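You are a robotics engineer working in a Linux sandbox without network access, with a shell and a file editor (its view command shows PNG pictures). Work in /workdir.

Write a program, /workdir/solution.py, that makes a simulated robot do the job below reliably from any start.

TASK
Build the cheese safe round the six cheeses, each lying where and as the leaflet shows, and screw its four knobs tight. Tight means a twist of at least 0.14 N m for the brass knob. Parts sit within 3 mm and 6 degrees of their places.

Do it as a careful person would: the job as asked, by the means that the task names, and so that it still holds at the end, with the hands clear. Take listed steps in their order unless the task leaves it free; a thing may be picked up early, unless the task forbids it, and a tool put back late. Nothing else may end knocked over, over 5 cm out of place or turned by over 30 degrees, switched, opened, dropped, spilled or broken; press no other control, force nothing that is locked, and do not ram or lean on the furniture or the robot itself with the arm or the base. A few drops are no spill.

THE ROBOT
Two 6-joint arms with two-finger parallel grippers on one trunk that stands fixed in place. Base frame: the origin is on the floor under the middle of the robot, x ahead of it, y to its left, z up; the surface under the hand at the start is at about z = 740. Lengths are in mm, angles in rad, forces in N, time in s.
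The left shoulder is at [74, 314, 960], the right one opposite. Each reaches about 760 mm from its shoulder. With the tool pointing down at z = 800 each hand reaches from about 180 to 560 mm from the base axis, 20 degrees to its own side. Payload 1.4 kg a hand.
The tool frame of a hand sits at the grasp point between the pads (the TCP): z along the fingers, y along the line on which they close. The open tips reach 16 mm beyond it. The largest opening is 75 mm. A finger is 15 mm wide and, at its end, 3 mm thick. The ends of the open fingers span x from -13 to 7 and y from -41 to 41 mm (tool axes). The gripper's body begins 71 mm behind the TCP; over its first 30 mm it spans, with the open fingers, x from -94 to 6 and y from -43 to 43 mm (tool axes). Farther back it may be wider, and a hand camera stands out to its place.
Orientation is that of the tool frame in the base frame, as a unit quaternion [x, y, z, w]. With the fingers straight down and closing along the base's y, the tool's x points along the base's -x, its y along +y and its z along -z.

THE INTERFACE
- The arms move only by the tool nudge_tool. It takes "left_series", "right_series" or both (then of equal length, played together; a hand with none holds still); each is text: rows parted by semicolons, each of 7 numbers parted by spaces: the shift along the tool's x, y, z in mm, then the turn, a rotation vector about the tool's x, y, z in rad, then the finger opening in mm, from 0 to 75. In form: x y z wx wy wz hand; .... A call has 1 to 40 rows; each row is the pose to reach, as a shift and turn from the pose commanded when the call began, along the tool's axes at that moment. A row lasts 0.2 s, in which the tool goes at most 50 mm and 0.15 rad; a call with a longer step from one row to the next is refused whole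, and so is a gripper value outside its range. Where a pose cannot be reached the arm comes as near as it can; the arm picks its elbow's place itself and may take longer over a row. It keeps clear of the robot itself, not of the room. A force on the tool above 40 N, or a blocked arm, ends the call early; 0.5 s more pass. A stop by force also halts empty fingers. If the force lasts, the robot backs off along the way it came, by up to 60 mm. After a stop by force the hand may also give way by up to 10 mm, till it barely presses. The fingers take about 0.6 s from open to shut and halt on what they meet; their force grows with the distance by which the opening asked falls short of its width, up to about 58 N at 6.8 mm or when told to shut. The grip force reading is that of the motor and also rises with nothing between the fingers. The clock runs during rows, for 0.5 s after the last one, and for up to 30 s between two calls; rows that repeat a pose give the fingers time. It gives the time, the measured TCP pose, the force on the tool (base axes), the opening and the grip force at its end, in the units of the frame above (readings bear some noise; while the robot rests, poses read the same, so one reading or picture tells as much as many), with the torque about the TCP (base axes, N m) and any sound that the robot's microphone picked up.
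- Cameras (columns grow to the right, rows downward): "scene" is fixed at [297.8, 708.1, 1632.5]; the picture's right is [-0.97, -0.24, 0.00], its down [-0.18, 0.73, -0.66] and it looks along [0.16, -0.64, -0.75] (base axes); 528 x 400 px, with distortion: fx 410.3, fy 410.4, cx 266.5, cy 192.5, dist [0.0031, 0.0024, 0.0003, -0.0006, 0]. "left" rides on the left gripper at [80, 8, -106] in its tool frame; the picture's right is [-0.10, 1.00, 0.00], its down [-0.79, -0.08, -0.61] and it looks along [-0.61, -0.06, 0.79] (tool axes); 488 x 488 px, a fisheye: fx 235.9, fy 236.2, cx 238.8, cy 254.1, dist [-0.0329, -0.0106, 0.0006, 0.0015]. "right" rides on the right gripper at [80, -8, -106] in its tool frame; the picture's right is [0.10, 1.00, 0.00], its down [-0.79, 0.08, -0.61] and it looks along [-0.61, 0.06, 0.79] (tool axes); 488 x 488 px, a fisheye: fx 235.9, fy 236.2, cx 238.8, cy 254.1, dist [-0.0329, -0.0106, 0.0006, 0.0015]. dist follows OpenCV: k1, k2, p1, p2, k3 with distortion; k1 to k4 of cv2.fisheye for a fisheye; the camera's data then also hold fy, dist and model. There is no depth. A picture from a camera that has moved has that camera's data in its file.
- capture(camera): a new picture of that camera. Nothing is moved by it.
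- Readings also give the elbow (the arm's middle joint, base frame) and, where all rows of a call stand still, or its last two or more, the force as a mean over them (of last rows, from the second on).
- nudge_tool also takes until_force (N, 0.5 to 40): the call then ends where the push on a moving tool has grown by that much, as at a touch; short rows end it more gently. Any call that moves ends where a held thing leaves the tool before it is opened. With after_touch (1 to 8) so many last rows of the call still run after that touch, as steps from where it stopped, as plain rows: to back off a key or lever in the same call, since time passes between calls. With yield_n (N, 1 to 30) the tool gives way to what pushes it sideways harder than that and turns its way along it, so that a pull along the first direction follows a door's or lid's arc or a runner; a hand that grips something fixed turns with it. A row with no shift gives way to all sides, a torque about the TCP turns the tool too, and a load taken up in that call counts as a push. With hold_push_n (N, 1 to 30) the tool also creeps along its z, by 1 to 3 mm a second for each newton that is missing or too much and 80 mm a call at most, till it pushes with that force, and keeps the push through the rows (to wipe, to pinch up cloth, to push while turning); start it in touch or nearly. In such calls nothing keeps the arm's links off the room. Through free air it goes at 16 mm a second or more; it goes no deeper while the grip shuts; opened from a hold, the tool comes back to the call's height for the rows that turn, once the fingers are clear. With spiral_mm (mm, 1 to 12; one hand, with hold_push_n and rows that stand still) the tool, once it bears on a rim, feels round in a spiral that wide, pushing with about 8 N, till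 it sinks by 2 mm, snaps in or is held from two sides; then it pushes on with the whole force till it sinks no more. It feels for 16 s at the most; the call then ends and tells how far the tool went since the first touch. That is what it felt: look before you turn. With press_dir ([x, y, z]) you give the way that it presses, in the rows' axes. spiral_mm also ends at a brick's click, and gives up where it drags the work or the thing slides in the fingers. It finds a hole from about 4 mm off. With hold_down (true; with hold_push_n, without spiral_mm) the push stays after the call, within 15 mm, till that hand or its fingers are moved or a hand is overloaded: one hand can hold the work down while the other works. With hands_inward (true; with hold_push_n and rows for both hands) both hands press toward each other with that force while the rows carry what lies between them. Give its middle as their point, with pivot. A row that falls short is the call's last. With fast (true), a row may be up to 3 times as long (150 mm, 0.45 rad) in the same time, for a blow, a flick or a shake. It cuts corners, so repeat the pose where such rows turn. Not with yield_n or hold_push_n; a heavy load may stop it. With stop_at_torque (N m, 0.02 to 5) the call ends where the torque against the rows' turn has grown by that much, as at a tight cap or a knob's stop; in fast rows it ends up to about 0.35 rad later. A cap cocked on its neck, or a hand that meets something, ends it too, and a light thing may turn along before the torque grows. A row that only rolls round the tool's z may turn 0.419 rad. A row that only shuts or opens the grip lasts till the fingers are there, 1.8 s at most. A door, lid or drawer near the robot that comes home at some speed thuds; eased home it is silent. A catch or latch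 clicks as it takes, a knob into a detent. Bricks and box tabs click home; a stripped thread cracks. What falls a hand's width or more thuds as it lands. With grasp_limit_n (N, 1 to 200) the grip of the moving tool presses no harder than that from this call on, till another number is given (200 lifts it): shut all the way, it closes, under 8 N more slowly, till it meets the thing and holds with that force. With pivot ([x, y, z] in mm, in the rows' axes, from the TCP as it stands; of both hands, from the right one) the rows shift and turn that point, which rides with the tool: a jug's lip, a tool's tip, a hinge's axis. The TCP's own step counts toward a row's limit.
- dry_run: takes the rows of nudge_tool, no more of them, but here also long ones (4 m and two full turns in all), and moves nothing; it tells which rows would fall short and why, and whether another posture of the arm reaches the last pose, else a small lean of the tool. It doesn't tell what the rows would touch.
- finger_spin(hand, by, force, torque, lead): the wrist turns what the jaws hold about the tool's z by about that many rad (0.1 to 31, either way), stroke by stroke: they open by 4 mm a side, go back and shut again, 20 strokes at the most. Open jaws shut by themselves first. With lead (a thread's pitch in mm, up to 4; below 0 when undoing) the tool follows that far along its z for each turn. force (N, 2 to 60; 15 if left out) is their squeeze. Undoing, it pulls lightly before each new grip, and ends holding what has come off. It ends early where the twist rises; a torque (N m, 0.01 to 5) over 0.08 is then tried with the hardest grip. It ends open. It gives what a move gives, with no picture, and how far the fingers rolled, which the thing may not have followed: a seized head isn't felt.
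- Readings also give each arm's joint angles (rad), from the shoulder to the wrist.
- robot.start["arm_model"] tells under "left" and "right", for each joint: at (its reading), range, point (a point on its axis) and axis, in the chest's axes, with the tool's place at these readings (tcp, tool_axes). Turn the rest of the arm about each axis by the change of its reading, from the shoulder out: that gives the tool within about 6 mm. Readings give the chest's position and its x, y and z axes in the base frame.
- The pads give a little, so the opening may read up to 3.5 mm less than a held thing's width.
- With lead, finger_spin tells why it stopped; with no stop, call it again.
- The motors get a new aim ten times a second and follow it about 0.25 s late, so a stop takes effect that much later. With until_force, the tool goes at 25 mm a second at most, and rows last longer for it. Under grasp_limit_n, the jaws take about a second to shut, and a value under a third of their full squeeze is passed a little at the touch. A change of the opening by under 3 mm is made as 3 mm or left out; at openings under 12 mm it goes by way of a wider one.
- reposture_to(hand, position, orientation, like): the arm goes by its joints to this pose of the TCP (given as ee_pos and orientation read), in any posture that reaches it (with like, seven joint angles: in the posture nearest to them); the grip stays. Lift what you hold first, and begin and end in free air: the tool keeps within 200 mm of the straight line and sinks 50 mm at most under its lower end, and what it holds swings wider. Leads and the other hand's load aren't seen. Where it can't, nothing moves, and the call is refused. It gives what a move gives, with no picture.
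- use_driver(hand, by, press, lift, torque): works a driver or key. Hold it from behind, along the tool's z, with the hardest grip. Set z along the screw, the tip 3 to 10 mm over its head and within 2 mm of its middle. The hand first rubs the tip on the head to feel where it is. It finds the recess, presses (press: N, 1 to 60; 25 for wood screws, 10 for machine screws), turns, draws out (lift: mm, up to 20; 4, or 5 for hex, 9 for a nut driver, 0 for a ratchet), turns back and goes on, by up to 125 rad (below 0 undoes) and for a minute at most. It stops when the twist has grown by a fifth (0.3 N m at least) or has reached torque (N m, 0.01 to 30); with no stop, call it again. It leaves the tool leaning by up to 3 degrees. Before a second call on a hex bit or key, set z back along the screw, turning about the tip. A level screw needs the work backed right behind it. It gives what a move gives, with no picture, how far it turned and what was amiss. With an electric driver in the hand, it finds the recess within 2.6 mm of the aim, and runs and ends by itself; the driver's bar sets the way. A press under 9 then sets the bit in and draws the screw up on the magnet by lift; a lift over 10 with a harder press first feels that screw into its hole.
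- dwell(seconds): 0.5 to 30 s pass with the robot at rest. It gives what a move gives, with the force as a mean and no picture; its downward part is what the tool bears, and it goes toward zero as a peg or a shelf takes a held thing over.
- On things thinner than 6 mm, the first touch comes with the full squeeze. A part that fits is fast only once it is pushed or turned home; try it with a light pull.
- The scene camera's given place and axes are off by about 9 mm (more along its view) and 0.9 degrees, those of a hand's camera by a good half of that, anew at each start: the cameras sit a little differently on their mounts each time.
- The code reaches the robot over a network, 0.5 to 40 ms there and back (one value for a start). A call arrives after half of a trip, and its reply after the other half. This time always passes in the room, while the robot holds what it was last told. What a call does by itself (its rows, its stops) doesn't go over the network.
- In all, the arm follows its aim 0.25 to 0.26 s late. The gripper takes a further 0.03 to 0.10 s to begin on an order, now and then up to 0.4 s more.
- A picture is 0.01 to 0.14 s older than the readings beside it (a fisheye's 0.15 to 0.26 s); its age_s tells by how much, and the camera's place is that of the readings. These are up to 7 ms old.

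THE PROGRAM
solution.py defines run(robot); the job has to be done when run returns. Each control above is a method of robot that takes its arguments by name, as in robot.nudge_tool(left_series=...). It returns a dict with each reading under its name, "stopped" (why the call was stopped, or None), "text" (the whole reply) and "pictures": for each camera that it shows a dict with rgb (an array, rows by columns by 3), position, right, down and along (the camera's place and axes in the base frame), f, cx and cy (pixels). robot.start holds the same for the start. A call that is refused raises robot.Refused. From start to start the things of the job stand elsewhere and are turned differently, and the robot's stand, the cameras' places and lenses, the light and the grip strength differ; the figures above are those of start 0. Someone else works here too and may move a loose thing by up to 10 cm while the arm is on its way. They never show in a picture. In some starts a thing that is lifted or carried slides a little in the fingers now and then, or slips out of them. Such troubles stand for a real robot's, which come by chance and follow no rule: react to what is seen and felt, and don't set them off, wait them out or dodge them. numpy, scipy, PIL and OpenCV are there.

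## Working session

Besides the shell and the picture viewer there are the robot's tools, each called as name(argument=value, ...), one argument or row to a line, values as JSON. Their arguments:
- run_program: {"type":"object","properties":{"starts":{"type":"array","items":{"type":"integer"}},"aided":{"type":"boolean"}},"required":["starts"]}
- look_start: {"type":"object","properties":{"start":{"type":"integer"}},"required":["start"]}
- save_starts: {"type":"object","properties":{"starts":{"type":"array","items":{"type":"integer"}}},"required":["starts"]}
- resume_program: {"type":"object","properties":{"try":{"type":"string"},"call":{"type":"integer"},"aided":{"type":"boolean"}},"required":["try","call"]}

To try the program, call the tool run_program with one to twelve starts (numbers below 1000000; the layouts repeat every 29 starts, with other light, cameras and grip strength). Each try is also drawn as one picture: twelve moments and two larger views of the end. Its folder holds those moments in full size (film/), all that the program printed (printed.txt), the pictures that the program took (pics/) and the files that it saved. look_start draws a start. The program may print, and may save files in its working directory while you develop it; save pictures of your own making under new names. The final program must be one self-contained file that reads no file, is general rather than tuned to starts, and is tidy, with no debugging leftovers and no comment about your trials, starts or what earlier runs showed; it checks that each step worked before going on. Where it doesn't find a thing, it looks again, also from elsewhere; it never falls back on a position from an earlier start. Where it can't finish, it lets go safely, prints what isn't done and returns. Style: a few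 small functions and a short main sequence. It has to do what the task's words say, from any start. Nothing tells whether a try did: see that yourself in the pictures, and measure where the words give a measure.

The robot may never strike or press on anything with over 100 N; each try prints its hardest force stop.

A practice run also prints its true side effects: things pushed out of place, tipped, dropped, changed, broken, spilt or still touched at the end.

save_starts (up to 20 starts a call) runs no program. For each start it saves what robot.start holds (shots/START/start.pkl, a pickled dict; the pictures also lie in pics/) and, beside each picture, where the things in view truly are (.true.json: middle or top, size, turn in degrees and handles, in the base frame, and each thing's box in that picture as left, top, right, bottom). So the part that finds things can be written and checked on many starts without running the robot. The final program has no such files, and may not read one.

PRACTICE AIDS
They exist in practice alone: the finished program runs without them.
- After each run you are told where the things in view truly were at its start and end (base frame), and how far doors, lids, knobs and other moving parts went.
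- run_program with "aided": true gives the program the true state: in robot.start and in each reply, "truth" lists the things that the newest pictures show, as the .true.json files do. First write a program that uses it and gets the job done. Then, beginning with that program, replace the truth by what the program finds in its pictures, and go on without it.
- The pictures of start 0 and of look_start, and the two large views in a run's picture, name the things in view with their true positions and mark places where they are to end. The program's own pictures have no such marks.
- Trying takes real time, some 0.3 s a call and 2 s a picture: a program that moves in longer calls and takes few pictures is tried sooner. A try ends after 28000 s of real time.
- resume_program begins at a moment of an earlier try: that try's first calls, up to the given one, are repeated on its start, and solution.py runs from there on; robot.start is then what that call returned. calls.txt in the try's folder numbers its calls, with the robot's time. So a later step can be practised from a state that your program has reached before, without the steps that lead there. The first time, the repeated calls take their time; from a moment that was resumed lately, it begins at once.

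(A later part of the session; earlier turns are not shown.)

run_program(
  starts=[1024,1025,1026,1027,1028,1029,1030,1031,1032,1033],
)

```text
start 1024: the program ran to its end; ended at 2290 s after 1242 calls; force stops 0; side effects: none; picture: runs/061_start1024/film.png
truly, at the start (base frame, mm): marble base middle [549.0, -197.0, 752.0], turned -90.0 degrees; grooved post middle [475.0, 151.0, 820.0], turned 93.0 degrees; grooved post middle [478.0, 101.0, 820.0], turned 93.0 degrees; grooved post middle [480.0, 51.0, 820.0], turned 93.0 degrees; grooved post middle [483.0, 1.0, 820.0], turned 93.0 degrees; short gauze panel middle [598.0, 104.0, 800.0], turned -93.0 degrees; short gauze panel middle [636.0, 103.0, 800.0], turned -93.0 degrees; long gauze panel middle [674.0, 101.0, 800.0], turned -93.0 degrees; long gauze panel middle [712.0, 99.0, 800.0], turned -93.0 degrees; slatted shelf middle [411.0, -508.0, 768.0], turned -105.0 degrees; wooden roof middle [602.0, -458.0, 758.0], turned -93.0 degrees; round white cheese middle [731.0, -90.0, 757.0], turned 62.0 degrees; pyramid cheese middle [329.0, -118.0, 759.0], turned -72.0 degrees; round yellow cheese middle [335.0, -256.0, 753.0], turned 132.0 degrees; heart cheese middle [408.0, -252.0, 752.0], turned -85.0 degrees; log cheese middle [356.0, 46.0, 754.0], turned -93.0 degrees
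truly, at the end (base frame, mm): marble base middle [434.0, -190.0, 752.0], turned -91.0 degrees; grooved post middle [360.0, -90.0, 822.0], turned -94.0 degrees; grooved post middle [510.0, -91.0, 822.0], turned 176.0 degrees; grooved post middle [508.0, -291.0, 822.0], turned 86.0 degrees; grooved post middle [358.0, -290.0, 822.0], turned -4.0 degrees; short gauze panel middle [433.0, -291.0, 818.0], turned 180.0 degrees; short gauze panel middle [435.0, -90.0, 818.0], turned 0.0 degrees; long gauze panel middle [359.0, -189.0, 818.0], turned -90.0 degrees; long gauze panel middle [509.0, -191.0, 818.0], turned 90.0 degrees; slatted shelf middle [434.0, -190.0, 792.0], turned 90.0 degrees; wooden roof middle [434.0, -190.0, 892.0], turned -90.0 degrees; round white cheese middle [434.0, -242.0, 781.0], turned -120.0 degrees; pyramid cheese middle [432.0, -191.0, 783.0], turned 89.0 degrees; round yellow cheese middle [434.0, -139.0, 777.0], turned -103.0 degrees; square cheese middle [434.0, -139.0, 832.0], turned 179.0 degrees; brass knob middle [508.0, -291.0, 895.0], turned 121.0 degrees
The base stopped short: a pose was out of reach
Trouble: the pyramid is not where it should be
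Trouble: the white is not where it should be
A knob is tight: it bears 0.25 N m.
A knob is tight: it bears 0.26 N m.
A knob is tight: it bears 0.30 N m.
A knob is tight: it bears 0.28 N m.
The safe is built and its knobs are tight.

start 1025: the program ran to its end; ended at 1811 s after 865 calls; force stops 0; side effects: safe post is still touched; picture: runs/061_start1025/film.png
truly, at the start (base frame, mm): marble base middle [678.0, -27.0, 752.0], turned 82.0 degrees; grooved post middle [441.0, 386.0, 820.0], turned 78.0 degrees; grooved post middle [430.0, 337.0, 820.0], turned 78.0 degrees; grooved post middle [420.0, 288.0, 820.0], turned 78.0 degrees; grooved post middle [410.0, 239.0, 820.0], turned 78.0 degrees; short gauze panel middle [516.0, 241.0, 800.0], turned -91.0 degrees; short gauze panel middle [554.0, 241.0, 800.0], turned -91.0 degrees; long gauze panel middle [592.0, 240.0, 800.0], turned -91.0 degrees; long gauze panel middle [630.0, 240.0, 800.0], turned -91.0 degrees; slatted shelf middle [370.0, -295.0, 768.0], turned -88.0 degrees; wooden roof middle [555.0, -361.0, 758.0], turned -96.0 degrees; round white cheese middle [721.0, 181.0, 757.0], turned -145.0 degrees; pyramid cheese middle [512.0, 48.0, 759.0], turned -173.0 degrees; round yellow cheese middle [479.0, -149.0, 753.0], turned -31.0 degrees; heart cheese middle [354.0, -39.0, 752.0], turned 140.0 degrees; log cheese middle [501.0, -74.0, 754.0], turned -68.0 degrees
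truly, at the end (base frame, mm): marble base middle [408.0, -20.0, 752.0], turned 74.0 degrees; grooved post middle [441.0, 386.0, 820.0], turned 78.0 degrees; grooved post middle [334.0, -191.0, 843.0], turned -31.0 degrees; grooved post middle [420.0, 288.0, 820.0], turned 78.0 degrees; grooved post middle [410.0, 239.0, 820.0], turned 78.0 degrees; short gauze panel middle [499.0, 212.0, 800.0], turned -82.0 degrees; short gauze panel middle [537.0, 214.0, 800.0], turned -81.0 degrees; long gauze panel middle [452.0, 544.0, 794.0], turned 0.0 degrees; long gauze panel middle [643.0, 417.0, 794.0], turned 30.0 degrees; slatted shelf middle [409.0, -20.0, 792.0], turned 75.0 degrees; wooden roof middle [555.0, -361.0, 758.0], turned -96.0 degrees; round white cheese middle [394.0, -71.0, 781.0], turned -109.0 degrees; pyramid cheese middle [407.0, -20.0, 783.0], turned 165.0 degrees; round yellow cheese middle [422.0, 31.0, 777.0], turned -17.0 degrees; heart cheese middle [394.0, -69.0, 832.0], turned 75.0 degrees; log cheese middle [409.0, -19.0, 835.0], turned 75.0 degrees
Trouble: a finger missed its hole in the panel rack
Trouble: the white is not where it should be
Trouble: the white has slid too far in the fingers
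Trouble: the white has slid too far in the fingers
Trouble: stopped in row 13 (right hand): the held thing left the tool; the commanded pose is now the measured one
Trouble: stopped in row 10 (right hand): the held thing left the tool; the commanded pose is now the measured one
Trouble: stopped in row 5 (right hand): the held thing left the tool; the commanded pose is now the measured one
Trouble: something is in the way of the left hand
Trouble: something is in the way of the left hand
Trouble: something is in the way of the left hand
Trouble: something is in the way of the left hand
Trouble: something is in the way of the left hand
Trouble: something is in the way of the left hand
Trouble: something is in the way of the left hand
Trouble: something is in the way of the left hand
Trouble: something is in the way of the left hand
Trouble: something is in the way of the left hand
Not done: a step failed time and again. Parts not in place: ['post', 'post', 'post', 'post', 'short', 'short', 'long', 'long', 'roof', 'knob', 'knob', 'knob', 'knob']. Knobs not tight: 4.
Trouble: something is in the way of the left hand
Trouble: something is in the way of the left hand
Trouble: something is in the way of the left hand

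start 1026: the program ran to its end; ended at 2121 s after 1105 calls; force stops 0; side effects: none; picture: runs/061_start1026/film.png
truly, at the start (base frame, mm): marble base middle [551.0, -46.0, 752.0], turned -90.0 degrees; grooved post middle [347.0, 387.0, 820.0], turned 102.0 degrees; grooved post middle [357.0, 338.0, 820.0], turned 102.0 degrees; grooved post middle [367.0, 289.0, 820.0], turned 102.0 degrees; grooved post middle [377.0, 240.0, 820.0], turned 102.0 degrees; short gauze panel middle [460.0, 313.0, 800.0], turned -88.0 degrees; short gauze panel middle [498.0, 314.0, 800.0], turned -88.0 degrees; long gauze panel middle [536.0, 315.0, 800.0], turned -88.0 degrees; long gauze panel middle [574.0, 316.0, 800.0], turned -88.0 degrees; slatted shelf middle [322.0, -365.0, 768.0], turned -85.0 degrees; wooden roof middle [540.0, -310.0, 758.0], turned 1.0 degrees; round white cheese middle [688.0, 140.0, 757.0], turned 98.0 degrees; pyramid cheese middle [388.0, 168.0, 759.0], turned -173.0 degrees; round yellow cheese middle [379.0, 52.0, 753.0], turned 154.0 degrees; heart cheese middle [389.0, -173.0, 752.0], turned 18.0 degrees; log cheese middle [261.0, 405.0, 754.0], turned -153.0 degrees
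truly, at the end (base frame, mm): marble base middle [341.0, 34.0, 752.0], turned -88.0 degrees; grooved post middle [264.0, 132.0, 822.0], turned -92.0 degrees; grooved post middle [418.0, -64.0, 823.0], turned 89.0 degrees; grooved post middle [269.0, -68.0, 823.0], turned -2.0 degrees; short gauze panel middle [343.0, -66.0, 818.0], turned 2.0 degrees; short gauze panel middle [338.0, 134.0, 818.0], turned -178.0 degrees; long gauze panel middle [416.0, 36.0, 818.0], turned 92.0 degrees; long gauze panel middle [266.0, 31.0, 818.0], turned 92.0 degrees; slatted shelf middle [341.0, 33.0, 792.0], turned 91.0 degrees; wooden roof middle [341.0, 33.0, 892.0], turned 92.0 degrees; round white cheese middle [342.0, -18.0, 781.0], turned 4.0 degrees; pyramid cheese middle [341.0, 33.0, 783.0], turned 92.0 degrees; heart cheese middle [342.0, -18.0, 832.0], turned 91.0 degrees; brass knob middle [264.0, 132.0, 895.0], turned -135.0 degrees; brass knob middle [269.0, -68.0, 895.0], turned 29.0 degrees; brass knob middle [413.0, 136.0, 895.0], turned 144.0 degrees
Trouble: stopped in row 6 (right hand): the held thing left the tool; the commanded pose is now the measured one
A knob is tight: it bears 0.38 N m.
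A knob is tight: it bears 0.32 N m.
A knob is tight: it bears 0.32 N m.
A knob is tight: it bears 0.29 N m.
The safe is built and its knobs are tight.

start 1027: the program ran to its end; ended at 2963 s after 1507 calls; force stops 0; side effects: none; picture: runs/061_start1027/film.png
truly, at the start (base frame, mm): marble base middle [700.0, -56.0, 752.0], turned 15.0 degrees; grooved post middle [422.0, 317.0, 820.0], turned 64.0 degrees; grooved post middle [401.0, 272.0, 820.0], turned 64.0 degrees; grooved post middle [379.0, 227.0, 820.0], turned 64.0 degrees; grooved post middle [357.0, 182.0, 820.0], turned 64.0 degrees; short gauze panel middle [535.0, 201.0, 800.0], turned -88.0 degrees; short gauze panel middle [573.0, 202.0, 800.0], turned -88.0 degrees; long gauze panel middle [611.0, 204.0, 800.0], turned -88.0 degrees; long gauze panel middle [649.0, 205.0, 800.0], turned -88.0 degrees; slatted shelf middle [395.0, -497.0, 768.0], turned -105.0 degrees; wooden roof middle [607.0, -416.0, 758.0], turned -86.0 degrees; round white cheese middle [432.0, -81.0, 757.0], turned 89.0 degrees; pyramid cheese middle [489.0, -172.0, 759.0], turned 131.0 degrees; round yellow cheese middle [357.0, -50.0, 753.0], turned -90.0 degrees; heart cheese middle [368.0, -342.0, 752.0], turned -79.0 degrees; log cheese middle [397.0, -170.0, 754.0], turned 103.0 degrees
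truly, at the end (base frame, mm): marble base middle [415.0, -42.0, 752.0], turned 1.0 degrees; grooved post middle [315.0, 32.0, 822.0], turned -93.0 degrees; grooved post middle [317.0, -118.0, 822.0], turned -2.0 degrees; grooved post middle [514.0, 34.0, 822.0], turned 177.0 degrees; grooved post middle [516.0, -116.0, 822.0], turned 87.0 degrees; short gauze panel middle [516.0, -41.0, 818.0], turned -89.0 degrees; short gauze panel middle [315.0, -43.0, 818.0], turned -89.0 degrees; long gauze panel middle [416.0, -117.0, 818.0], turned 1.0 degrees; long gauze panel middle [415.0, 33.0, 818.0], turned 1.0 degrees; slatted shelf middle [414.0, -42.0, 792.0], turned 1.0 degrees; wooden roof middle [416.0, -42.0, 892.0], turned 0.0 degrees; pyramid cheese middle [414.0, -42.0, 783.0], turned 91.0 degrees; round yellow cheese middle [466.0, -41.0, 777.0], turned -151.0 degrees; brass knob middle [315.0, 32.0, 895.0], turned 112.0 degrees; brass knob middle [514.0, 34.0, 895.0], turned 78.0 degrees; brass knob middle [516.0, -116.0, 895.0], turned -165.0 degrees
The base stopped short: a pose was out of reach
Trouble: stopped in row 5 (right hand): the held thing left the tool; the commanded pose is now the measured one
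Trouble: stopped in row 10 (right hand): the held thing left the tool; the commanded pose is now the measured one
Trouble: stopped in row 5 (left hand): the held thing left the tool; the commanded pose is now the measured one
Trouble: stopped in row 5 (right hand): the held thing left the tool; the commanded pose is now the measured one
Trouble: stopped in row 9 (left hand): the held thing left the tool; the commanded pose is now the measured one
Trouble: stopped in row 5 (right hand): the held thing left the tool; the commanded pose is now the measured one
A knob is tight: it bears 0.45 N m.
A knob is tight: it bears 0.32 N m.
A knob is tight: it bears 0.29 N m.
A knob is tight: it bears 0.32 N m.
The safe is built and its knobs are tight.

start 1028: the program ran to its end; ended at 2193 s after 1124 calls; force stops 0; side effects: none; picture: runs/061_start1028/film.png
truly, at the start (base frame, mm): marble base middle [646.0, -74.0, 752.0], turned 178.0 degrees; grooved post middle [433.0, 309.0, 820.0], turned 90.0 degrees; grooved post middle [433.0, 259.0, 820.0], turned 90.0 degrees; grooved post middle [433.0, 209.0, 820.0], turned 90.0 degrees; grooved post middle [433.0, 159.0, 820.0], turned 90.0 degrees; short gauze panel middle [565.0, 160.0, 800.0], turned -67.0 degrees; short gauze panel middle [600.0, 175.0, 800.0], turned -67.0 degrees; long gauze panel middle [635.0, 190.0, 800.0], turned -67.0 degrees; long gauze panel middle [670.0, 204.0, 800.0], turned -67.0 degrees; slatted shelf middle [416.0, -578.0, 768.0], turned 89.0 degrees; wooden roof middle [558.0, -376.0, 758.0], turned 2.0 degrees; round white cheese middle [364.0, 208.0, 757.0], turned 96.0 degrees; pyramid cheese middle [341.0, 116.0, 759.0], turned 112.0 degrees; round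 yellow cheese middle [317.0, -258.0, 753.0], turned 4.0 degrees; heart cheese middle [386.0, -240.0, 752.0], turned 94.0 degrees; log cheese middle [426.0, -11.0, 754.0], turned -28.0 degrees
truly, at the end (base frame, mm): marble base middle [428.0, -16.0, 752.0], turned 102.0 degrees; grooved post middle [334.0, 66.0, 823.0], turned -81.0 degrees; grooved post middle [375.0, -129.0, 823.0], turned 9.0 degrees; grooved post middle [522.0, -99.0, 822.0], turned 98.0 degrees; short gauze panel middle [448.0, -114.0, 818.0], turned 12.0 degrees; long gauze panel middle [501.0, -1.0, 818.0], turned -78.0 degrees; long gauze panel middle [354.0, -31.0, 818.0], turned -78.0 degrees; slatted shelf middle [428.0, -15.0, 792.0], turned -78.0 degrees; wooden roof middle [428.0, -16.0, 892.0], turned 101.0 degrees; round yellow cheese middle [438.0, -66.0, 777.0], turned -74.0 degrees; square cheese middle [439.0, -68.0, 832.0], turned 12.0 degrees; brass knob middle [480.0, 97.0, 895.0], turned 155.0 degrees; brass knob middle [334.0, 66.0, 895.0], turned 177.0 degrees; brass knob middle [375.0, -129.0, 895.0], turned 101.0 degrees; brass knob middle [522.0, -99.0, 895.0], turned -145.0 degrees; post holder middle [433.0, 234.0, 751.0], turned -90.0 degrees
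A knob is tight: it bears 0.44 N m.
A knob is tight: it bears 0.41 N m.
A knob is tight: it bears 0.24 N m.
A knob is tight: it bears 0.32 N m.
The safe is built and its knobs are tight.

start 1029: the program ran to its end; ended at 2493 s after 1257 calls; force stops 0; side effects: none; picture: runs/061_start1029/film.png
truly, at the start (base frame, mm): marble base middle [599.0, -31.0, 752.0], turned -101.0 degrees; grooved post middle [298.0, 289.0, 820.0], turned 85.0 degrees; grooved post middle [294.0, 239.0, 820.0], turned 85.0 degrees; grooved post middle [290.0, 189.0, 820.0], turned 85.0 degrees; grooved post middle [286.0, 139.0, 820.0], turned 85.0 degrees; short gauze panel middle [409.0, 248.0, 800.0], turned -96.0 degrees; short gauze panel middle [447.0, 244.0, 800.0], turned -96.0 degrees; long gauze panel middle [485.0, 239.0, 800.0], turned -96.0 degrees; long gauze panel middle [523.0, 235.0, 800.0], turned -96.0 degrees; slatted shelf middle [248.0, -358.0, 768.0], turned -89.0 degrees; wooden roof middle [435.0, -424.0, 758.0], turned 81.0 degrees; round white cheese middle [277.0, -212.0, 757.0], turned 110.0 degrees; pyramid cheese middle [359.0, -240.0, 759.0], turned -110.0 degrees; round yellow cheese middle [419.0, 27.0, 753.0], turned 61.0 degrees; heart cheese middle [302.0, -126.0, 752.0], turned -40.0 degrees; log cheese middle [186.0, 32.0, 754.0], turned -125.0 degrees
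truly, at the end (base frame, mm): marble base middle [354.0, -56.0, 752.0], turned -90.0 degrees; grooved post middle [280.0, 45.0, 823.0], turned -94.0 degrees; grooved post middle [278.0, -155.0, 822.0], turned -4.0 degrees; grooved post middle [428.0, -156.0, 822.0], turned 86.0 degrees; short gauze panel middle [354.0, -156.0, 818.0], turned -180.0 degrees; long gauze panel middle [429.0, -57.0, 818.0], turned -90.0 degrees; long gauze panel middle [279.0, -55.0, 818.0], turned -90.0 degrees; slatted shelf middle [354.0, -56.0, 792.0], turned -90.0 degrees; wooden roof middle [353.0, -57.0, 892.0], turned 89.0 degrees; round white cheese middle [352.0, -108.0, 781.0], turned -98.0 degrees; pyramid cheese middle [353.0, -57.0, 783.0], turned -91.0 degrees; heart cheese middle [354.0, -108.0, 832.0], turned 90.0 degrees; brass knob middle [428.0, -156.0, 895.0], turned 77.0 degrees; brass knob middle [280.0, 45.0, 895.0], turned -18.0 degrees; brass knob middle [430.0, 43.0, 895.0], turned -91.0 degrees; brass knob middle [278.0, -155.0, 895.0], turned 82.0 degrees
Trouble: the shelf is not where it should be
Trouble: stopped in row 23 (left hand): the held thing left the tool; the commanded pose is now the measured one
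The base stopped short: stopped in row 6 (left hand): the held thing left the tool; the commanded pose is now the measured one
Trouble: stopped in row 11 (left hand): the held thing left the tool; the commanded pose is now the measured one
A knob is tight: it bears 0.33 N m.
A knob is tight: it bears 0.28 N m.
A knob is tight: it bears 0.27 N m.
A knob is tight: it bears 0.36 N m.
The safe is built and its knobs are tight.

start 1030: the program ran to its end; ended at 1735 s after 802 calls; force stops 0; side effects: none; picture: runs/061_start1030/film.png
truly, at the start (base frame, mm): marble base middle [527.0, -139.0, 752.0], turned -90.0 degrees; grooved post middle [397.0, 299.0, 820.0], turned 96.0 degrees; grooved post middle [403.0, 249.0, 820.0], turned 96.0 degrees; grooved post middle [409.0, 200.0, 820.0], turned 96.0 degrees; grooved post middle [414.0, 150.0, 820.0], turned 96.0 degrees; short gauze panel middle [544.0, 116.0, 800.0], turned -69.0 degrees; short gauze panel middle [579.0, 129.0, 800.0], turned -69.0 degrees; long gauze panel middle [615.0, 143.0, 800.0], turned -69.0 degrees; long gauze panel middle [650.0, 156.0, 800.0], turned -69.0 degrees; slatted shelf middle [338.0, -484.0, 768.0], turned -93.0 degrees; wooden roof middle [544.0, -431.0, 758.0], turned -100.0 degrees; round white cheese middle [355.0, -101.0, 757.0], turned -132.0 degrees; pyramid cheese middle [279.0, -209.0, 759.0], turned -78.0 degrees; round yellow cheese middle [366.0, -254.0, 753.0], turned 18.0 degrees; heart cheese middle [314.0, -337.0, 752.0], turned 59.0 degrees; log cheese middle [308.0, 172.0, 754.0], turned -135.0 degrees
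truly, at the end (base frame, mm): marble base middle [390.0, -67.0, 752.0], turned -104.0 degrees; grooved post middle [341.0, 48.0, 822.0], turned -104.0 degrees; grooved post middle [292.0, -145.0, 822.0], turned -14.0 degrees; grooved post middle [487.0, 11.0, 822.0], turned 166.0 degrees; grooved post middle [438.0, -182.0, 822.0], turned 75.0 degrees; short gauze panel middle [414.0, 30.0, 818.0], turned -14.0 degrees; short gauze panel middle [364.0, -164.0, 818.0], turned -14.0 degrees; long gauze panel middle [567.0, 131.0, 764.0], turned -74.0 degrees; long gauze panel middle [654.0, 157.0, 800.0], turned -69.0 degrees; slatted shelf middle [390.0, -67.0, 792.0], turned 76.0 degrees; wooden roof middle [544.0, -431.0, 758.0], turned -100.0 degrees; round white cheese middle [376.0, -118.0, 781.0], turned -147.0 degrees; pyramid cheese middle [389.0, -69.0, 783.0], turned -105.0 degrees; round yellow cheese middle [403.0, -17.0, 777.0], turned -84.0 degrees; heart cheese middle [376.0, -120.0, 832.0], turned 76.0 degrees; log cheese middle [389.0, -67.0, 834.0], turned -104.0 degrees
The base stopped short: a pose was out of reach
Trouble: stopped in row 5 (left hand): the held thing left the tool; the commanded pose is now the measured one
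Trouble: the long is not where it should be
Not done: a fallen part can't be set upright. Parts not in place: ['long', 'long', 'roof', 'knob', 'knob', 'knob', 'knob']. Knobs not tight: 4.

start 1031: the program ran to its end; ended at 2107 s after 1097 calls; force stops 0; side effects: none; picture: runs/061_start1031/film.png
truly, at the start (base frame, mm): marble base middle [562.0, -52.0, 752.0], turned -171.0 degrees; grooved post middle [364.0, 344.0, 820.0], turned 87.0 degrees; grooved post middle [361.0, 294.0, 820.0], turned 87.0 degrees; grooved post middle [358.0, 244.0, 820.0], turned 87.0 degrees; grooved post middle [355.0, 194.0, 820.0], turned 87.0 degrees; short gauze panel middle [512.0, 254.0, 800.0], turned -60.0 degrees; short gauze panel middle [545.0, 273.0, 800.0], turned -60.0 degrees; long gauze panel middle [578.0, 292.0, 800.0], turned -60.0 degrees; long gauze panel middle [611.0, 312.0, 800.0], turned -60.0 degrees; slatted shelf middle [339.0, -445.0, 768.0], turned -72.0 degrees; wooden roof middle [539.0, -382.0, 758.0], turned -94.0 degrees; round white cheese middle [357.0, -188.0, 757.0], turned -88.0 degrees; pyramid cheese middle [339.0, 54.0, 759.0], turned -49.0 degrees; round yellow cheese middle [373.0, -118.0, 753.0], turned 15.0 degrees; heart cheese middle [370.0, -272.0, 752.0], turned -73.0 degrees; log cheese middle [430.0, 104.0, 754.0], turned -102.0 degrees
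truly, at the end (base frame, mm): marble base middle [375.0, 12.0, 752.0], turned -176.0 degrees; grooved post middle [480.0, -55.0, 822.0], turned 91.0 degrees; short gauze panel middle [475.0, 20.0, 818.0], turned -85.0 degrees; long gauze panel middle [381.0, -63.0, 818.0], turned 4.0 degrees; slatted shelf middle [375.0, 12.0, 792.0], turned 4.0 degrees; wooden roof middle [374.0, 13.0, 892.0], turned 4.0 degrees; brass knob middle [270.0, 79.0, 895.0], turned 97.0 degrees; brass knob middle [470.0, 95.0, 895.0], turned -140.0 degrees; brass knob middle [480.0, -55.0, 895.0], turned -82.0 degrees; post holder middle [360.0, 269.0, 751.0], turned -93.0 degrees; panel holder middle [562.0, 283.0, 750.0], turned -60.0 degrees
Trouble: the log is not where it should be
A knob is tight: it bears 0.29 N m.
A knob is tight: it bears 0.26 N m.
A knob is tight: it bears 0.31 N m.
A knob is tight: it bears 0.34 N m.
The safe is built and its knobs are tight.

start 1032: the program ran to its end; ended at 2071 s after 1075 calls; force stops 0; side effects: none; picture: runs/061_start1032/film.png
truly, at the start (base frame, mm): marble base middle [534.0, -32.0, 752.0], turned -92.0 degrees; grooved post middle [375.0, 410.0, 820.0], turned 90.0 degrees; grooved post middle [375.0, 360.0, 820.0], turned 90.0 degrees; grooved post middle [375.0, 310.0, 820.0], turned 90.0 degrees; grooved post middle [375.0, 260.0, 820.0], turned 90.0 degrees; short gauze panel middle [483.0, 263.0, 800.0], turned -92.0 degrees; short gauze panel middle [521.0, 261.0, 800.0], turned -92.0 degrees; long gauze panel middle [559.0, 260.0, 800.0], turned -92.0 degrees; long gauze panel middle [597.0, 258.0, 800.0], turned -92.0 degrees; slatted shelf middle [330.0, -318.0, 768.0], turned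 -82.0 degrees; wooden roof middle [517.0, -298.0, 758.0], turned -88.0 degrees; round white cheese middle [279.0, 280.0, 757.0], turned 4.0 degrees; pyramid cheese middle [330.0, -153.0, 759.0], turned 29.0 degrees; round yellow cheese middle [268.0, 51.0, 753.0], turned -115.0 degrees; heart cheese middle [324.0, -61.0, 752.0], turned 180.0 degrees; log cheese middle [701.0, 96.0, 754.0], turned -47.0 degrees
truly, at the end (base frame, mm): marble base middle [340.0, 34.0, 752.0], turned -89.0 degrees; grooved post middle [264.0, 133.0, 822.0], turned -93.0 degrees; grooved post middle [415.0, -65.0, 823.0], turned 87.0 degrees; short gauze panel middle [340.0, -66.0, 818.0], turned 1.0 degrees; long gauze panel middle [265.0, 34.0, 818.0], turned -89.0 degrees; slatted shelf middle [340.0, 34.0, 792.0], turned 91.0 degrees; wooden roof middle [340.0, 35.0, 893.0], turned -89.0 degrees; brass knob middle [414.0, 135.0, 895.0], turned -137.0 degrees; brass knob middle [266.0, -67.0, 895.0], turned 89.0 degrees; brass knob middle [415.0, -65.0, 895.0], turned -146.0 degrees; brass knob middle [264.0, 133.0, 895.0], turned -56.0 degrees; post holder middle [375.0, 335.0, 751.0], turned -90.0 degrees; panel holder middle [523.0, 258.0, 750.0], turned -74.0 degrees
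A knob is tight: it bears 0.30 N m.
A knob is tight: it bears 0.30 N m.
A knob is tight: it bears 0.30 N m.
A knob is tight: it bears 0.21 N m.
The safe is built and its knobs are tight.

start 1033: the program ran to its end; ended at 2408 s after 1284 calls; force stops 0; side effects: none; picture: runs/061_start1033/film.png
truly, at the start (base frame, mm): marble base middle [567.0, -95.0, 752.0], turned 167.0 degrees; grooved post middle [434.0, 371.0, 820.0], turned 120.0 degrees; grooved post middle [459.0, 328.0, 820.0], turned 120.0 degrees; grooved post middle [485.0, 285.0, 820.0], turned 120.0 degrees; grooved post middle [510.0, 241.0, 820.0], turned 120.0 degrees; short gauze panel middle [621.0, 233.0, 800.0], turned -92.0 degrees; short gauze panel middle [659.0, 232.0, 800.0], turned -92.0 degrees; long gauze panel middle [697.0, 230.0, 800.0], turned -92.0 degrees; long gauze panel middle [735.0, 229.0, 800.0], turned -92.0 degrees; slatted shelf middle [371.0, -440.0, 768.0], turned -83.0 degrees; wooden roof middle [578.0, -333.0, 758.0], turned 177.0 degrees; round white cheese middle [390.0, -102.0, 757.0], turned -95.0 degrees; pyramid cheese middle [556.0, 64.0, 759.0], turned 4.0 degrees; round yellow cheese middle [381.0, -307.0, 753.0], turned 8.0 degrees; heart cheese middle [408.0, 62.0, 752.0], turned -1.0 degrees; log cheese middle [372.0, 143.0, 754.0], turned -87.0 degrees
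truly, at the end (base frame, mm): marble base middle [431.0, -20.0, 752.0], turned 109.0 degrees; grooved post middle [328.0, 51.0, 822.0], turned -75.0 degrees; grooved post middle [470.0, 99.0, 822.0], turned -165.0 degrees; grooved post middle [535.0, -91.0, 822.0], turned 107.0 degrees; grooved post middle [392.0, -138.0, 822.0], turned 15.0 degrees; short gauze panel middle [463.0, -114.0, 818.0], turned 19.0 degrees; short gauze panel middle [399.0, 75.0, 818.0], turned 19.0 degrees; long gauze panel middle [503.0, 4.0, 818.0], turned -71.0 degrees; long gauze panel middle [360.0, -43.0, 818.0], turned -71.0 degrees; slatted shelf middle [430.0, -20.0, 792.0], turned 108.0 degrees; wooden roof middle [431.0, -19.0, 892.0], turned -72.0 degrees; round white cheese middle [447.0, -68.0, 781.0], turned -173.0 degrees; pyramid cheese middle [432.0, -21.0, 783.0], turned -72.0 degrees; round yellow cheese middle [414.0, 29.0, 777.0], turned 25.0 degrees; square cheese middle [413.0, 31.0, 832.0], turned -72.0 degrees; brass knob middle [470.0, 99.0, 895.0], turned -154.0 degrees
Trouble: the log is not where it should be
Trouble: stopped in row 5 (left hand): the held thing left the tool; the commanded pose is now the measured one
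A knob is tight: it bears 0.31 N m.
A knob is tight: it bears 0.33 N m.
A knob is tight: it bears 0.28 N m.
A knob is tight: it bears 0.22 N m.
The safe is built and its knobs are tight.
```

View /workdir/runs/061_start1025/film.png

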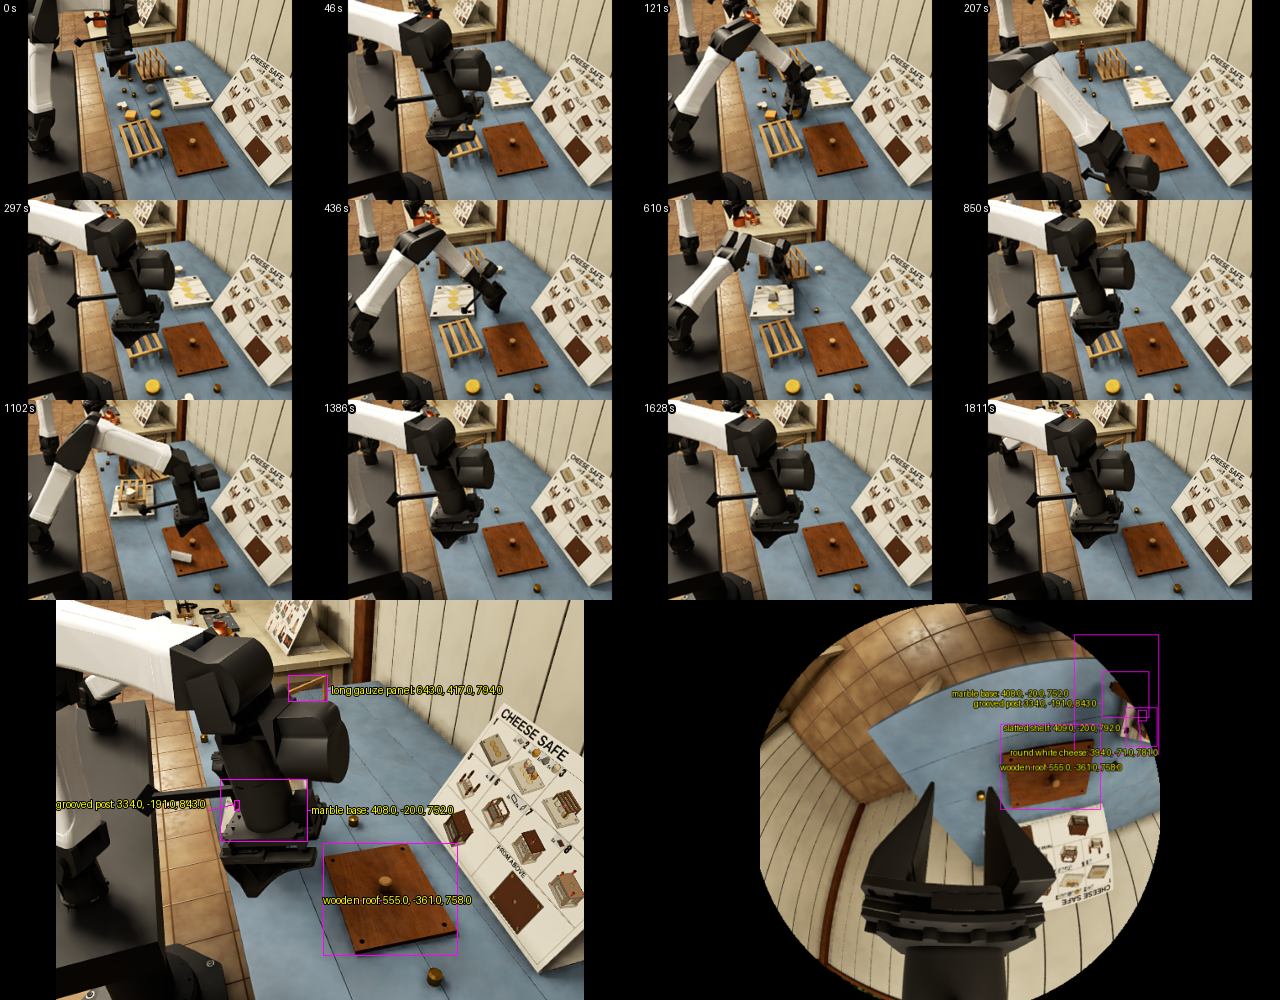

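View /workdir/runs/061_start1030/film.png

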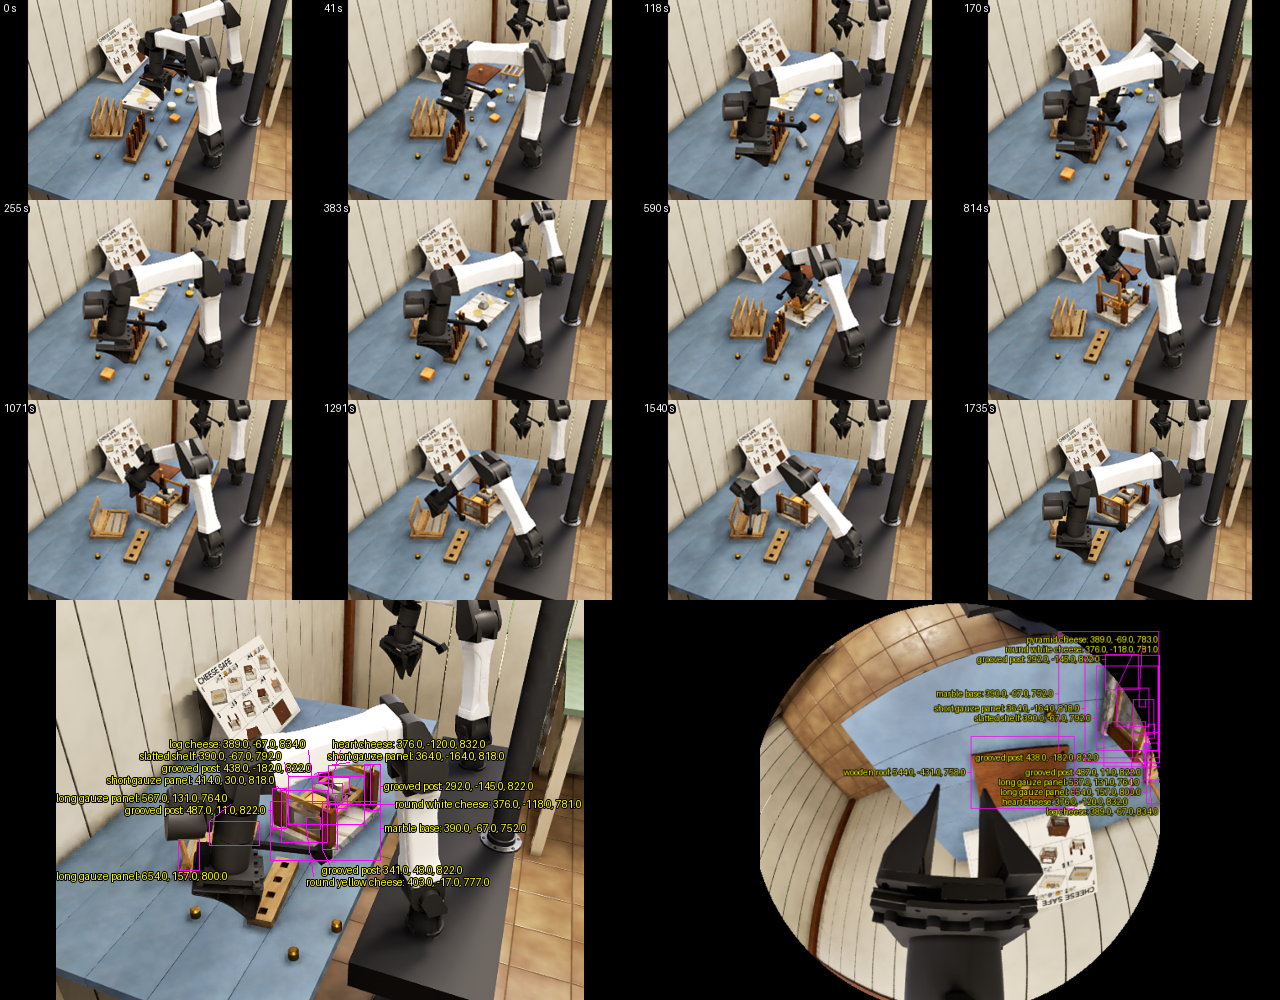

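```bash
cd /workdir && ls runs/061_start1025 runs/061_start1025/film && tail -n 75 runs/061_start1025/calls.txt | cut -c1-200; ls runs/061_start1025/pics | grep png | tail -12; cat src/e_motion.py
```

```text
runs/061_start1025:
calls.txt
film
film.png
pics
printed.txt
solution.py

runs/061_start1025/film:
00_0s.png
01_46s.png
02_121s.png
03_207s.png
04_297s.png
05_436s.png
06_610s.png
07_850s.png
08_1102s.png
09_1386s.png
10_1628s.png
11_1811s.png
791 1650.0 s nudge_tool
792 1651.2 s nudge_tool
793 1652.3 s nudge_tool
794 1654.5 s nudge_tool
795 1655.8 s nudge_tool
796 1657.3 s nudge_tool
797 1657.3 s capture
798 1658.9 s nudge_tool
799 1658.9 s capture
800 1661.3 s nudge_tool
801 1662.4 s nudge_tool
802 1662.4 s capture
803 1664.0 s nudge_tool
804 1665.1 s nudge_tool
805 1666.4 s nudge_tool
806 1667.5 s nudge_tool
807 1668.7 s nudge_tool
808 1669.8 s nudge_tool
809 1670.9 s nudge_tool
810 1672.0 s nudge_tool
811 1673.3 s nudge_tool
812 1675.0 s nudge_tool
813 1676.7 s nudge_tool
814 1676.7 s capture
815 1681.8 s nudge_tool
816 1686.6 s nudge_tool
817 1686.7 s capture
818 1690.0 s nudge_tool
819 1690.0 s capture
820 1695.2 s nudge_tool
821 1695.2 s capture
822 1697.9 s nudge_tool
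823 1699.0 s nudge_tool
824 1700.1 s nudge_tool
825 1701.2 s nudge_tool
826 1703.1 s nudge_tool
827 1705.0 s nudge_tool
828 1706.5 s nudge_tool
829 1706.5 s capture
830 1714.1 s nudge_tool
831 1715.0 s nudge_tool
832 1716.8 s nudge_tool
833 1718.1 s nudge_tool
834 1719.0 s nudge_tool
835 1720.8 s nudge_tool
836 1721.7 s nudge_tool
837 1723.3 s nudge_tool
838 1730.1 s nudge_tool
839 1731.0 s nudge_tool
840 1732.8 s nudge_tool
841 1738.1 s nudge_tool
842 1739.0 s nudge_tool
843 1740.8 s nudge_tool
844 1746.2 s nudge_tool
845 1747.2 s nudge_tool
846 1748.9 s nudge_tool
847 1755.6 s nudge_tool
848 1756.5 s nudge_tool
849 1758.3 s nudge_tool
850 1766.7 s nudge_tool
851 1767.7 s nudge_tool
852 1769.4 s nudge_tool
853 1774.8 s nudge_tool
854 1775.8 s nudge_tool
855 1777.6 s nudge_tool
856 1783.0 s nudge_tool
857 1783.9 s nudge_tool
858 1785.6 s nudge_tool
859 1790.7 s nudge_tool
860 1791.7 s nudge_tool
861 1793.5 s nudge_tool
862 1799.8 s nudge_tool
863 1800.8 s nudge_tool
864 1802.6 s nudge_tool
865 1810.8 s nudge_tool
836_right.png
840_left.png
842_left.png
845_right.png
853_right.png
855_right.png
858_right.png
870_right.png
873_left.png
875_left.png
877_left.png
885_left.png


# ---------------------------------------------------------------- moving the arms

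class Trouble(Exception):
    """A step did not go as planned."""


class Hopeless(Exception):
    """The job can't be finished."""


def eased(n):
    t = np.arange(1, n + 1) / n
    return t - np.sin(2 * np.pi * t) / (4 * np.pi)


def play(moves, rest=1, **options):
    """Sends a row for each commanded pose of one or both arms; tells whether the torque asked for ended them."""
    moves = {arm: np.array([*aims] + [aims[-1]] * rest) for arm, aims in moves.items()}
    first = next(iter(moves))
    for k in range(0, len(moves[first]), 40):
        for arm, aims in moves.items():
            rows = np.round([(*D[:3, 3], *rotvec(D[:3, :3]), arm.opening) for D in inv(arm.aim) @ aims[k:k + 40]], 5)
            options[arm.hand + "_series"] = "; ".join(" ".join("%.5f" % v for v in row) for row in rows)
        reply = first.robot.nudge_tool(**options)
        for arm in first.belief.arms:
            arm.read(reply)
        stopped = reply["stopped"] or ("out of reach" in reply["text"] and "a pose was out of reach")
        for arm, aims in moves.items():
            arm.aim, arm.overrun = aims[k:k + 40][-1], np.zeros(3)
            if stopped:
                arm.aim_anew()
                row = np.linalg.norm((aims - arm.aim)[:, :3, 3], axis=1).argmin()
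                arm.overrun = (arm.aim - aims[max(row - 2, 0)])[:3, 3]  # how far it went after what made it stop
        if stopped and "torque" in stopped:
            return True
        if stopped:
            first.blocked += [] if "left the tool" in stopped else [moves[first][-1]]
            raise Trouble(stopped)
    return False


class Arm(Linkage):
    """One arm. Poses given to it are true poses in the room; `aim` is the command, in the terms of its readings."""

    def __init__(self, robot, belief, hand):
        self.robot, self.hand, self.side, self.opening = robot, hand, SIDE[hand], 75.0
        self.aim, self.reply, self.blocked = self.as_read(robot.start), robot.start, []
        self.held, self.held_width, self.overrun = None, 0.0, np.zeros(3)
        mount = inv(self.aim) @ self.camera_of(robot.start["pictures"][hand])
        super().__init__(belief, self.side, ik(self.side, self.aim), mount)

    @staticmethod
    def camera_of(data):
        return pose(data["position"], np.column_stack([data["right"], data["down"], data["along"]]))

    def as_read(self, reply):
        q = np.delete(reply[self.hand + "_joint angles"], 2)
        return pose(reply[self.hand + "_ee_pos"], fk(self.side, q)[:3, :3])

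    def read(self, reply):
        self.reply = reply
        self.set_reading(ik(self.side, self.as_read(reply)), reply[self.hand + "_width"])

    def aim_anew(self):
        """Makes the present pose the command, which a stop has left a little unsure."""
        self.aim = fk(self.side, self.q)
        try:
            self.read(self.robot.reposture_to(
                hand=self.hand, position=self.aim[:3, 3].tolist(), like=self.reply[self.hand + "_joint angles"],
                orientation=Rotation.from_matrix(self.aim[:3, :3]).as_quat().tolist()))
            note("  aim anew", self.hand, brief(inv(self.aim) @ fk(self.side, self.q)), self.reply["text"].split("\n")[-1])
        except self.robot.Refused as refusal:
            print("The %s arm keeps its command: %s" % (self.hand, refusal))

    def reach(self, T):
        """How far one or many poses lie inside the arm's limits and clear of the robot's chest."""
        wrist = np.maximum(T[..., :3, :] @ (*WRIST, 1) - (130, np.inf, 900), 0)
        x, T = self.belief.mean, inv(self.foot.pose()) @ T
        true = ik(self.side, T)
        q = true - x[self.offset] - capped(true - ik(self.side, shifted(T, -x[self.trim])))
        off_chest = np.minimum(2 * (1.2 - q[..., 0]), np.linalg.norm(wrist, axis=-1) / 100 - 1.05)
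        return np.min([leeway(true) + 0.02, leeway(q), off_chest], 0)

    def joints_for(self, T):
        q = true = ik(self.side, inv(self.foot.pose()) @ T)
        for _ in range(6):
            q = true - self.error(np.maximum(q, (-9, -9, FORE_BEND + 0.05, -9, -9, -9)))[0]
        return q

    def aim_for(self, T, push=(0, 0, 0)):
        """The command that holds the tool at a pose while it pushes with some force."""
        q = self.joints_for(T)
        return fk(self.side, q + push @ motions(*self.links_at(q))[:3] / 1000 / STIFFNESS)

    def commanded(self):
        """The true pose that the command stands for."""
        return self.links_at(ik(self.side, self.aim))[2]

    def lag(self):
        """How far the tool trails its command."""
        return (self.commanded() - self.pose())[:3, 3]

    def check_lag(self):
        if np.linalg.norm(self.lag()) > 12:
            self.blocked.append(self.commanded())
            raise Trouble("something is in the way of the %s hand" % self.hand)

    def has_dropped(self):
        return self.held is not None and self.width < 0.6 * self.held_width

    def follow(self, path, speed=1.0, **options):
        """Goes smoothly along a path of closely spaced joint angles."""
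        poses = [fk(self.side, q) for q in path]
        steps = np.column_stack([[*map(gap, poses, poses[1:])], np.abs(np.diff(path, axis=0))]) / ((45,) + (0.14,) * 7)
        rows = np.cumsum([0, *steps.max(1)])
        times = eased(int(1.5 * rows[-1] / speed) + 2) * rows[-1]
        path = np.transpose([np.interp(times, rows, v) for v in path.T])
        return play({self: [fk(self.side, q) for q in path]}, fast=speed > 1, **options)

    def glide(self, aim, step=12.0, **options):
        """Changes the command along a straight line, by about `step` mm a row."""
        d, a = gap(self.aim, aim)
        return play({self: [between(self.aim, aim, t) for t in eased(int(max(d / step, a / 0.08)) + 2)]}, **options)

    def line(self, T, step=12.0, **options):
        return self.glide(self.aim_for(T), step, **options)

    def nudge(self, shift, turn=(0, 0, 0), step=12.0, **options):
        """Changes the command by a shift and a turn in the room's axes."""
        T = self.commanded()
        return self.line(pose(T[:3, 3] + shift, rot(turn) @ T[:3, :3]), step, **options)

    def miss(self, T):
        """The shift and the turn that would bring the tool to a pose."""
        here = self.pose()
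        return T[:3, 3] - here[:3, 3], rotvec(T[:3, :3] @ here[:3, :3].T)

    def settle(self, T, tolerance=0.8, tries=3):
        for _ in range(tries):
            shift, turn = self.miss(T)
            if np.hypot(np.linalg.norm(shift), 70 * np.linalg.norm(turn)) < tolerance:
                break
            self.check_lag()
            self.nudge(0.7 * shift, 0.7 * turn)

    def sink(self, press):
        """Lowers the tool in small steps till it bears on something, with its command so many mm beyond."""
        free = self.lag()[2]
        for _ in range(24):
            if self.lag()[2] > min(free, 0) - press:
                self.nudge(-1.5 * EZ)
                note("  touch", self.pose()[:3, 3], self.lag())

    def open(self, width):
        self.opening = float(np.clip(width, 0, 75))
        play({self: [self.aim]}, rest=0)

    def grip(self, force):
        self.opening = 0.0
        play({self: [self.aim]}, rest=1, grasp_limit_n=force)

    def look(self):
        data = self.robot.capture(camera=self.hand)["pictures"][self.hand]
        self.set_reading(ik(self.side, self.camera_of(data) @ inv(self.mount)), self.width)
        return Picture(data, self)
```

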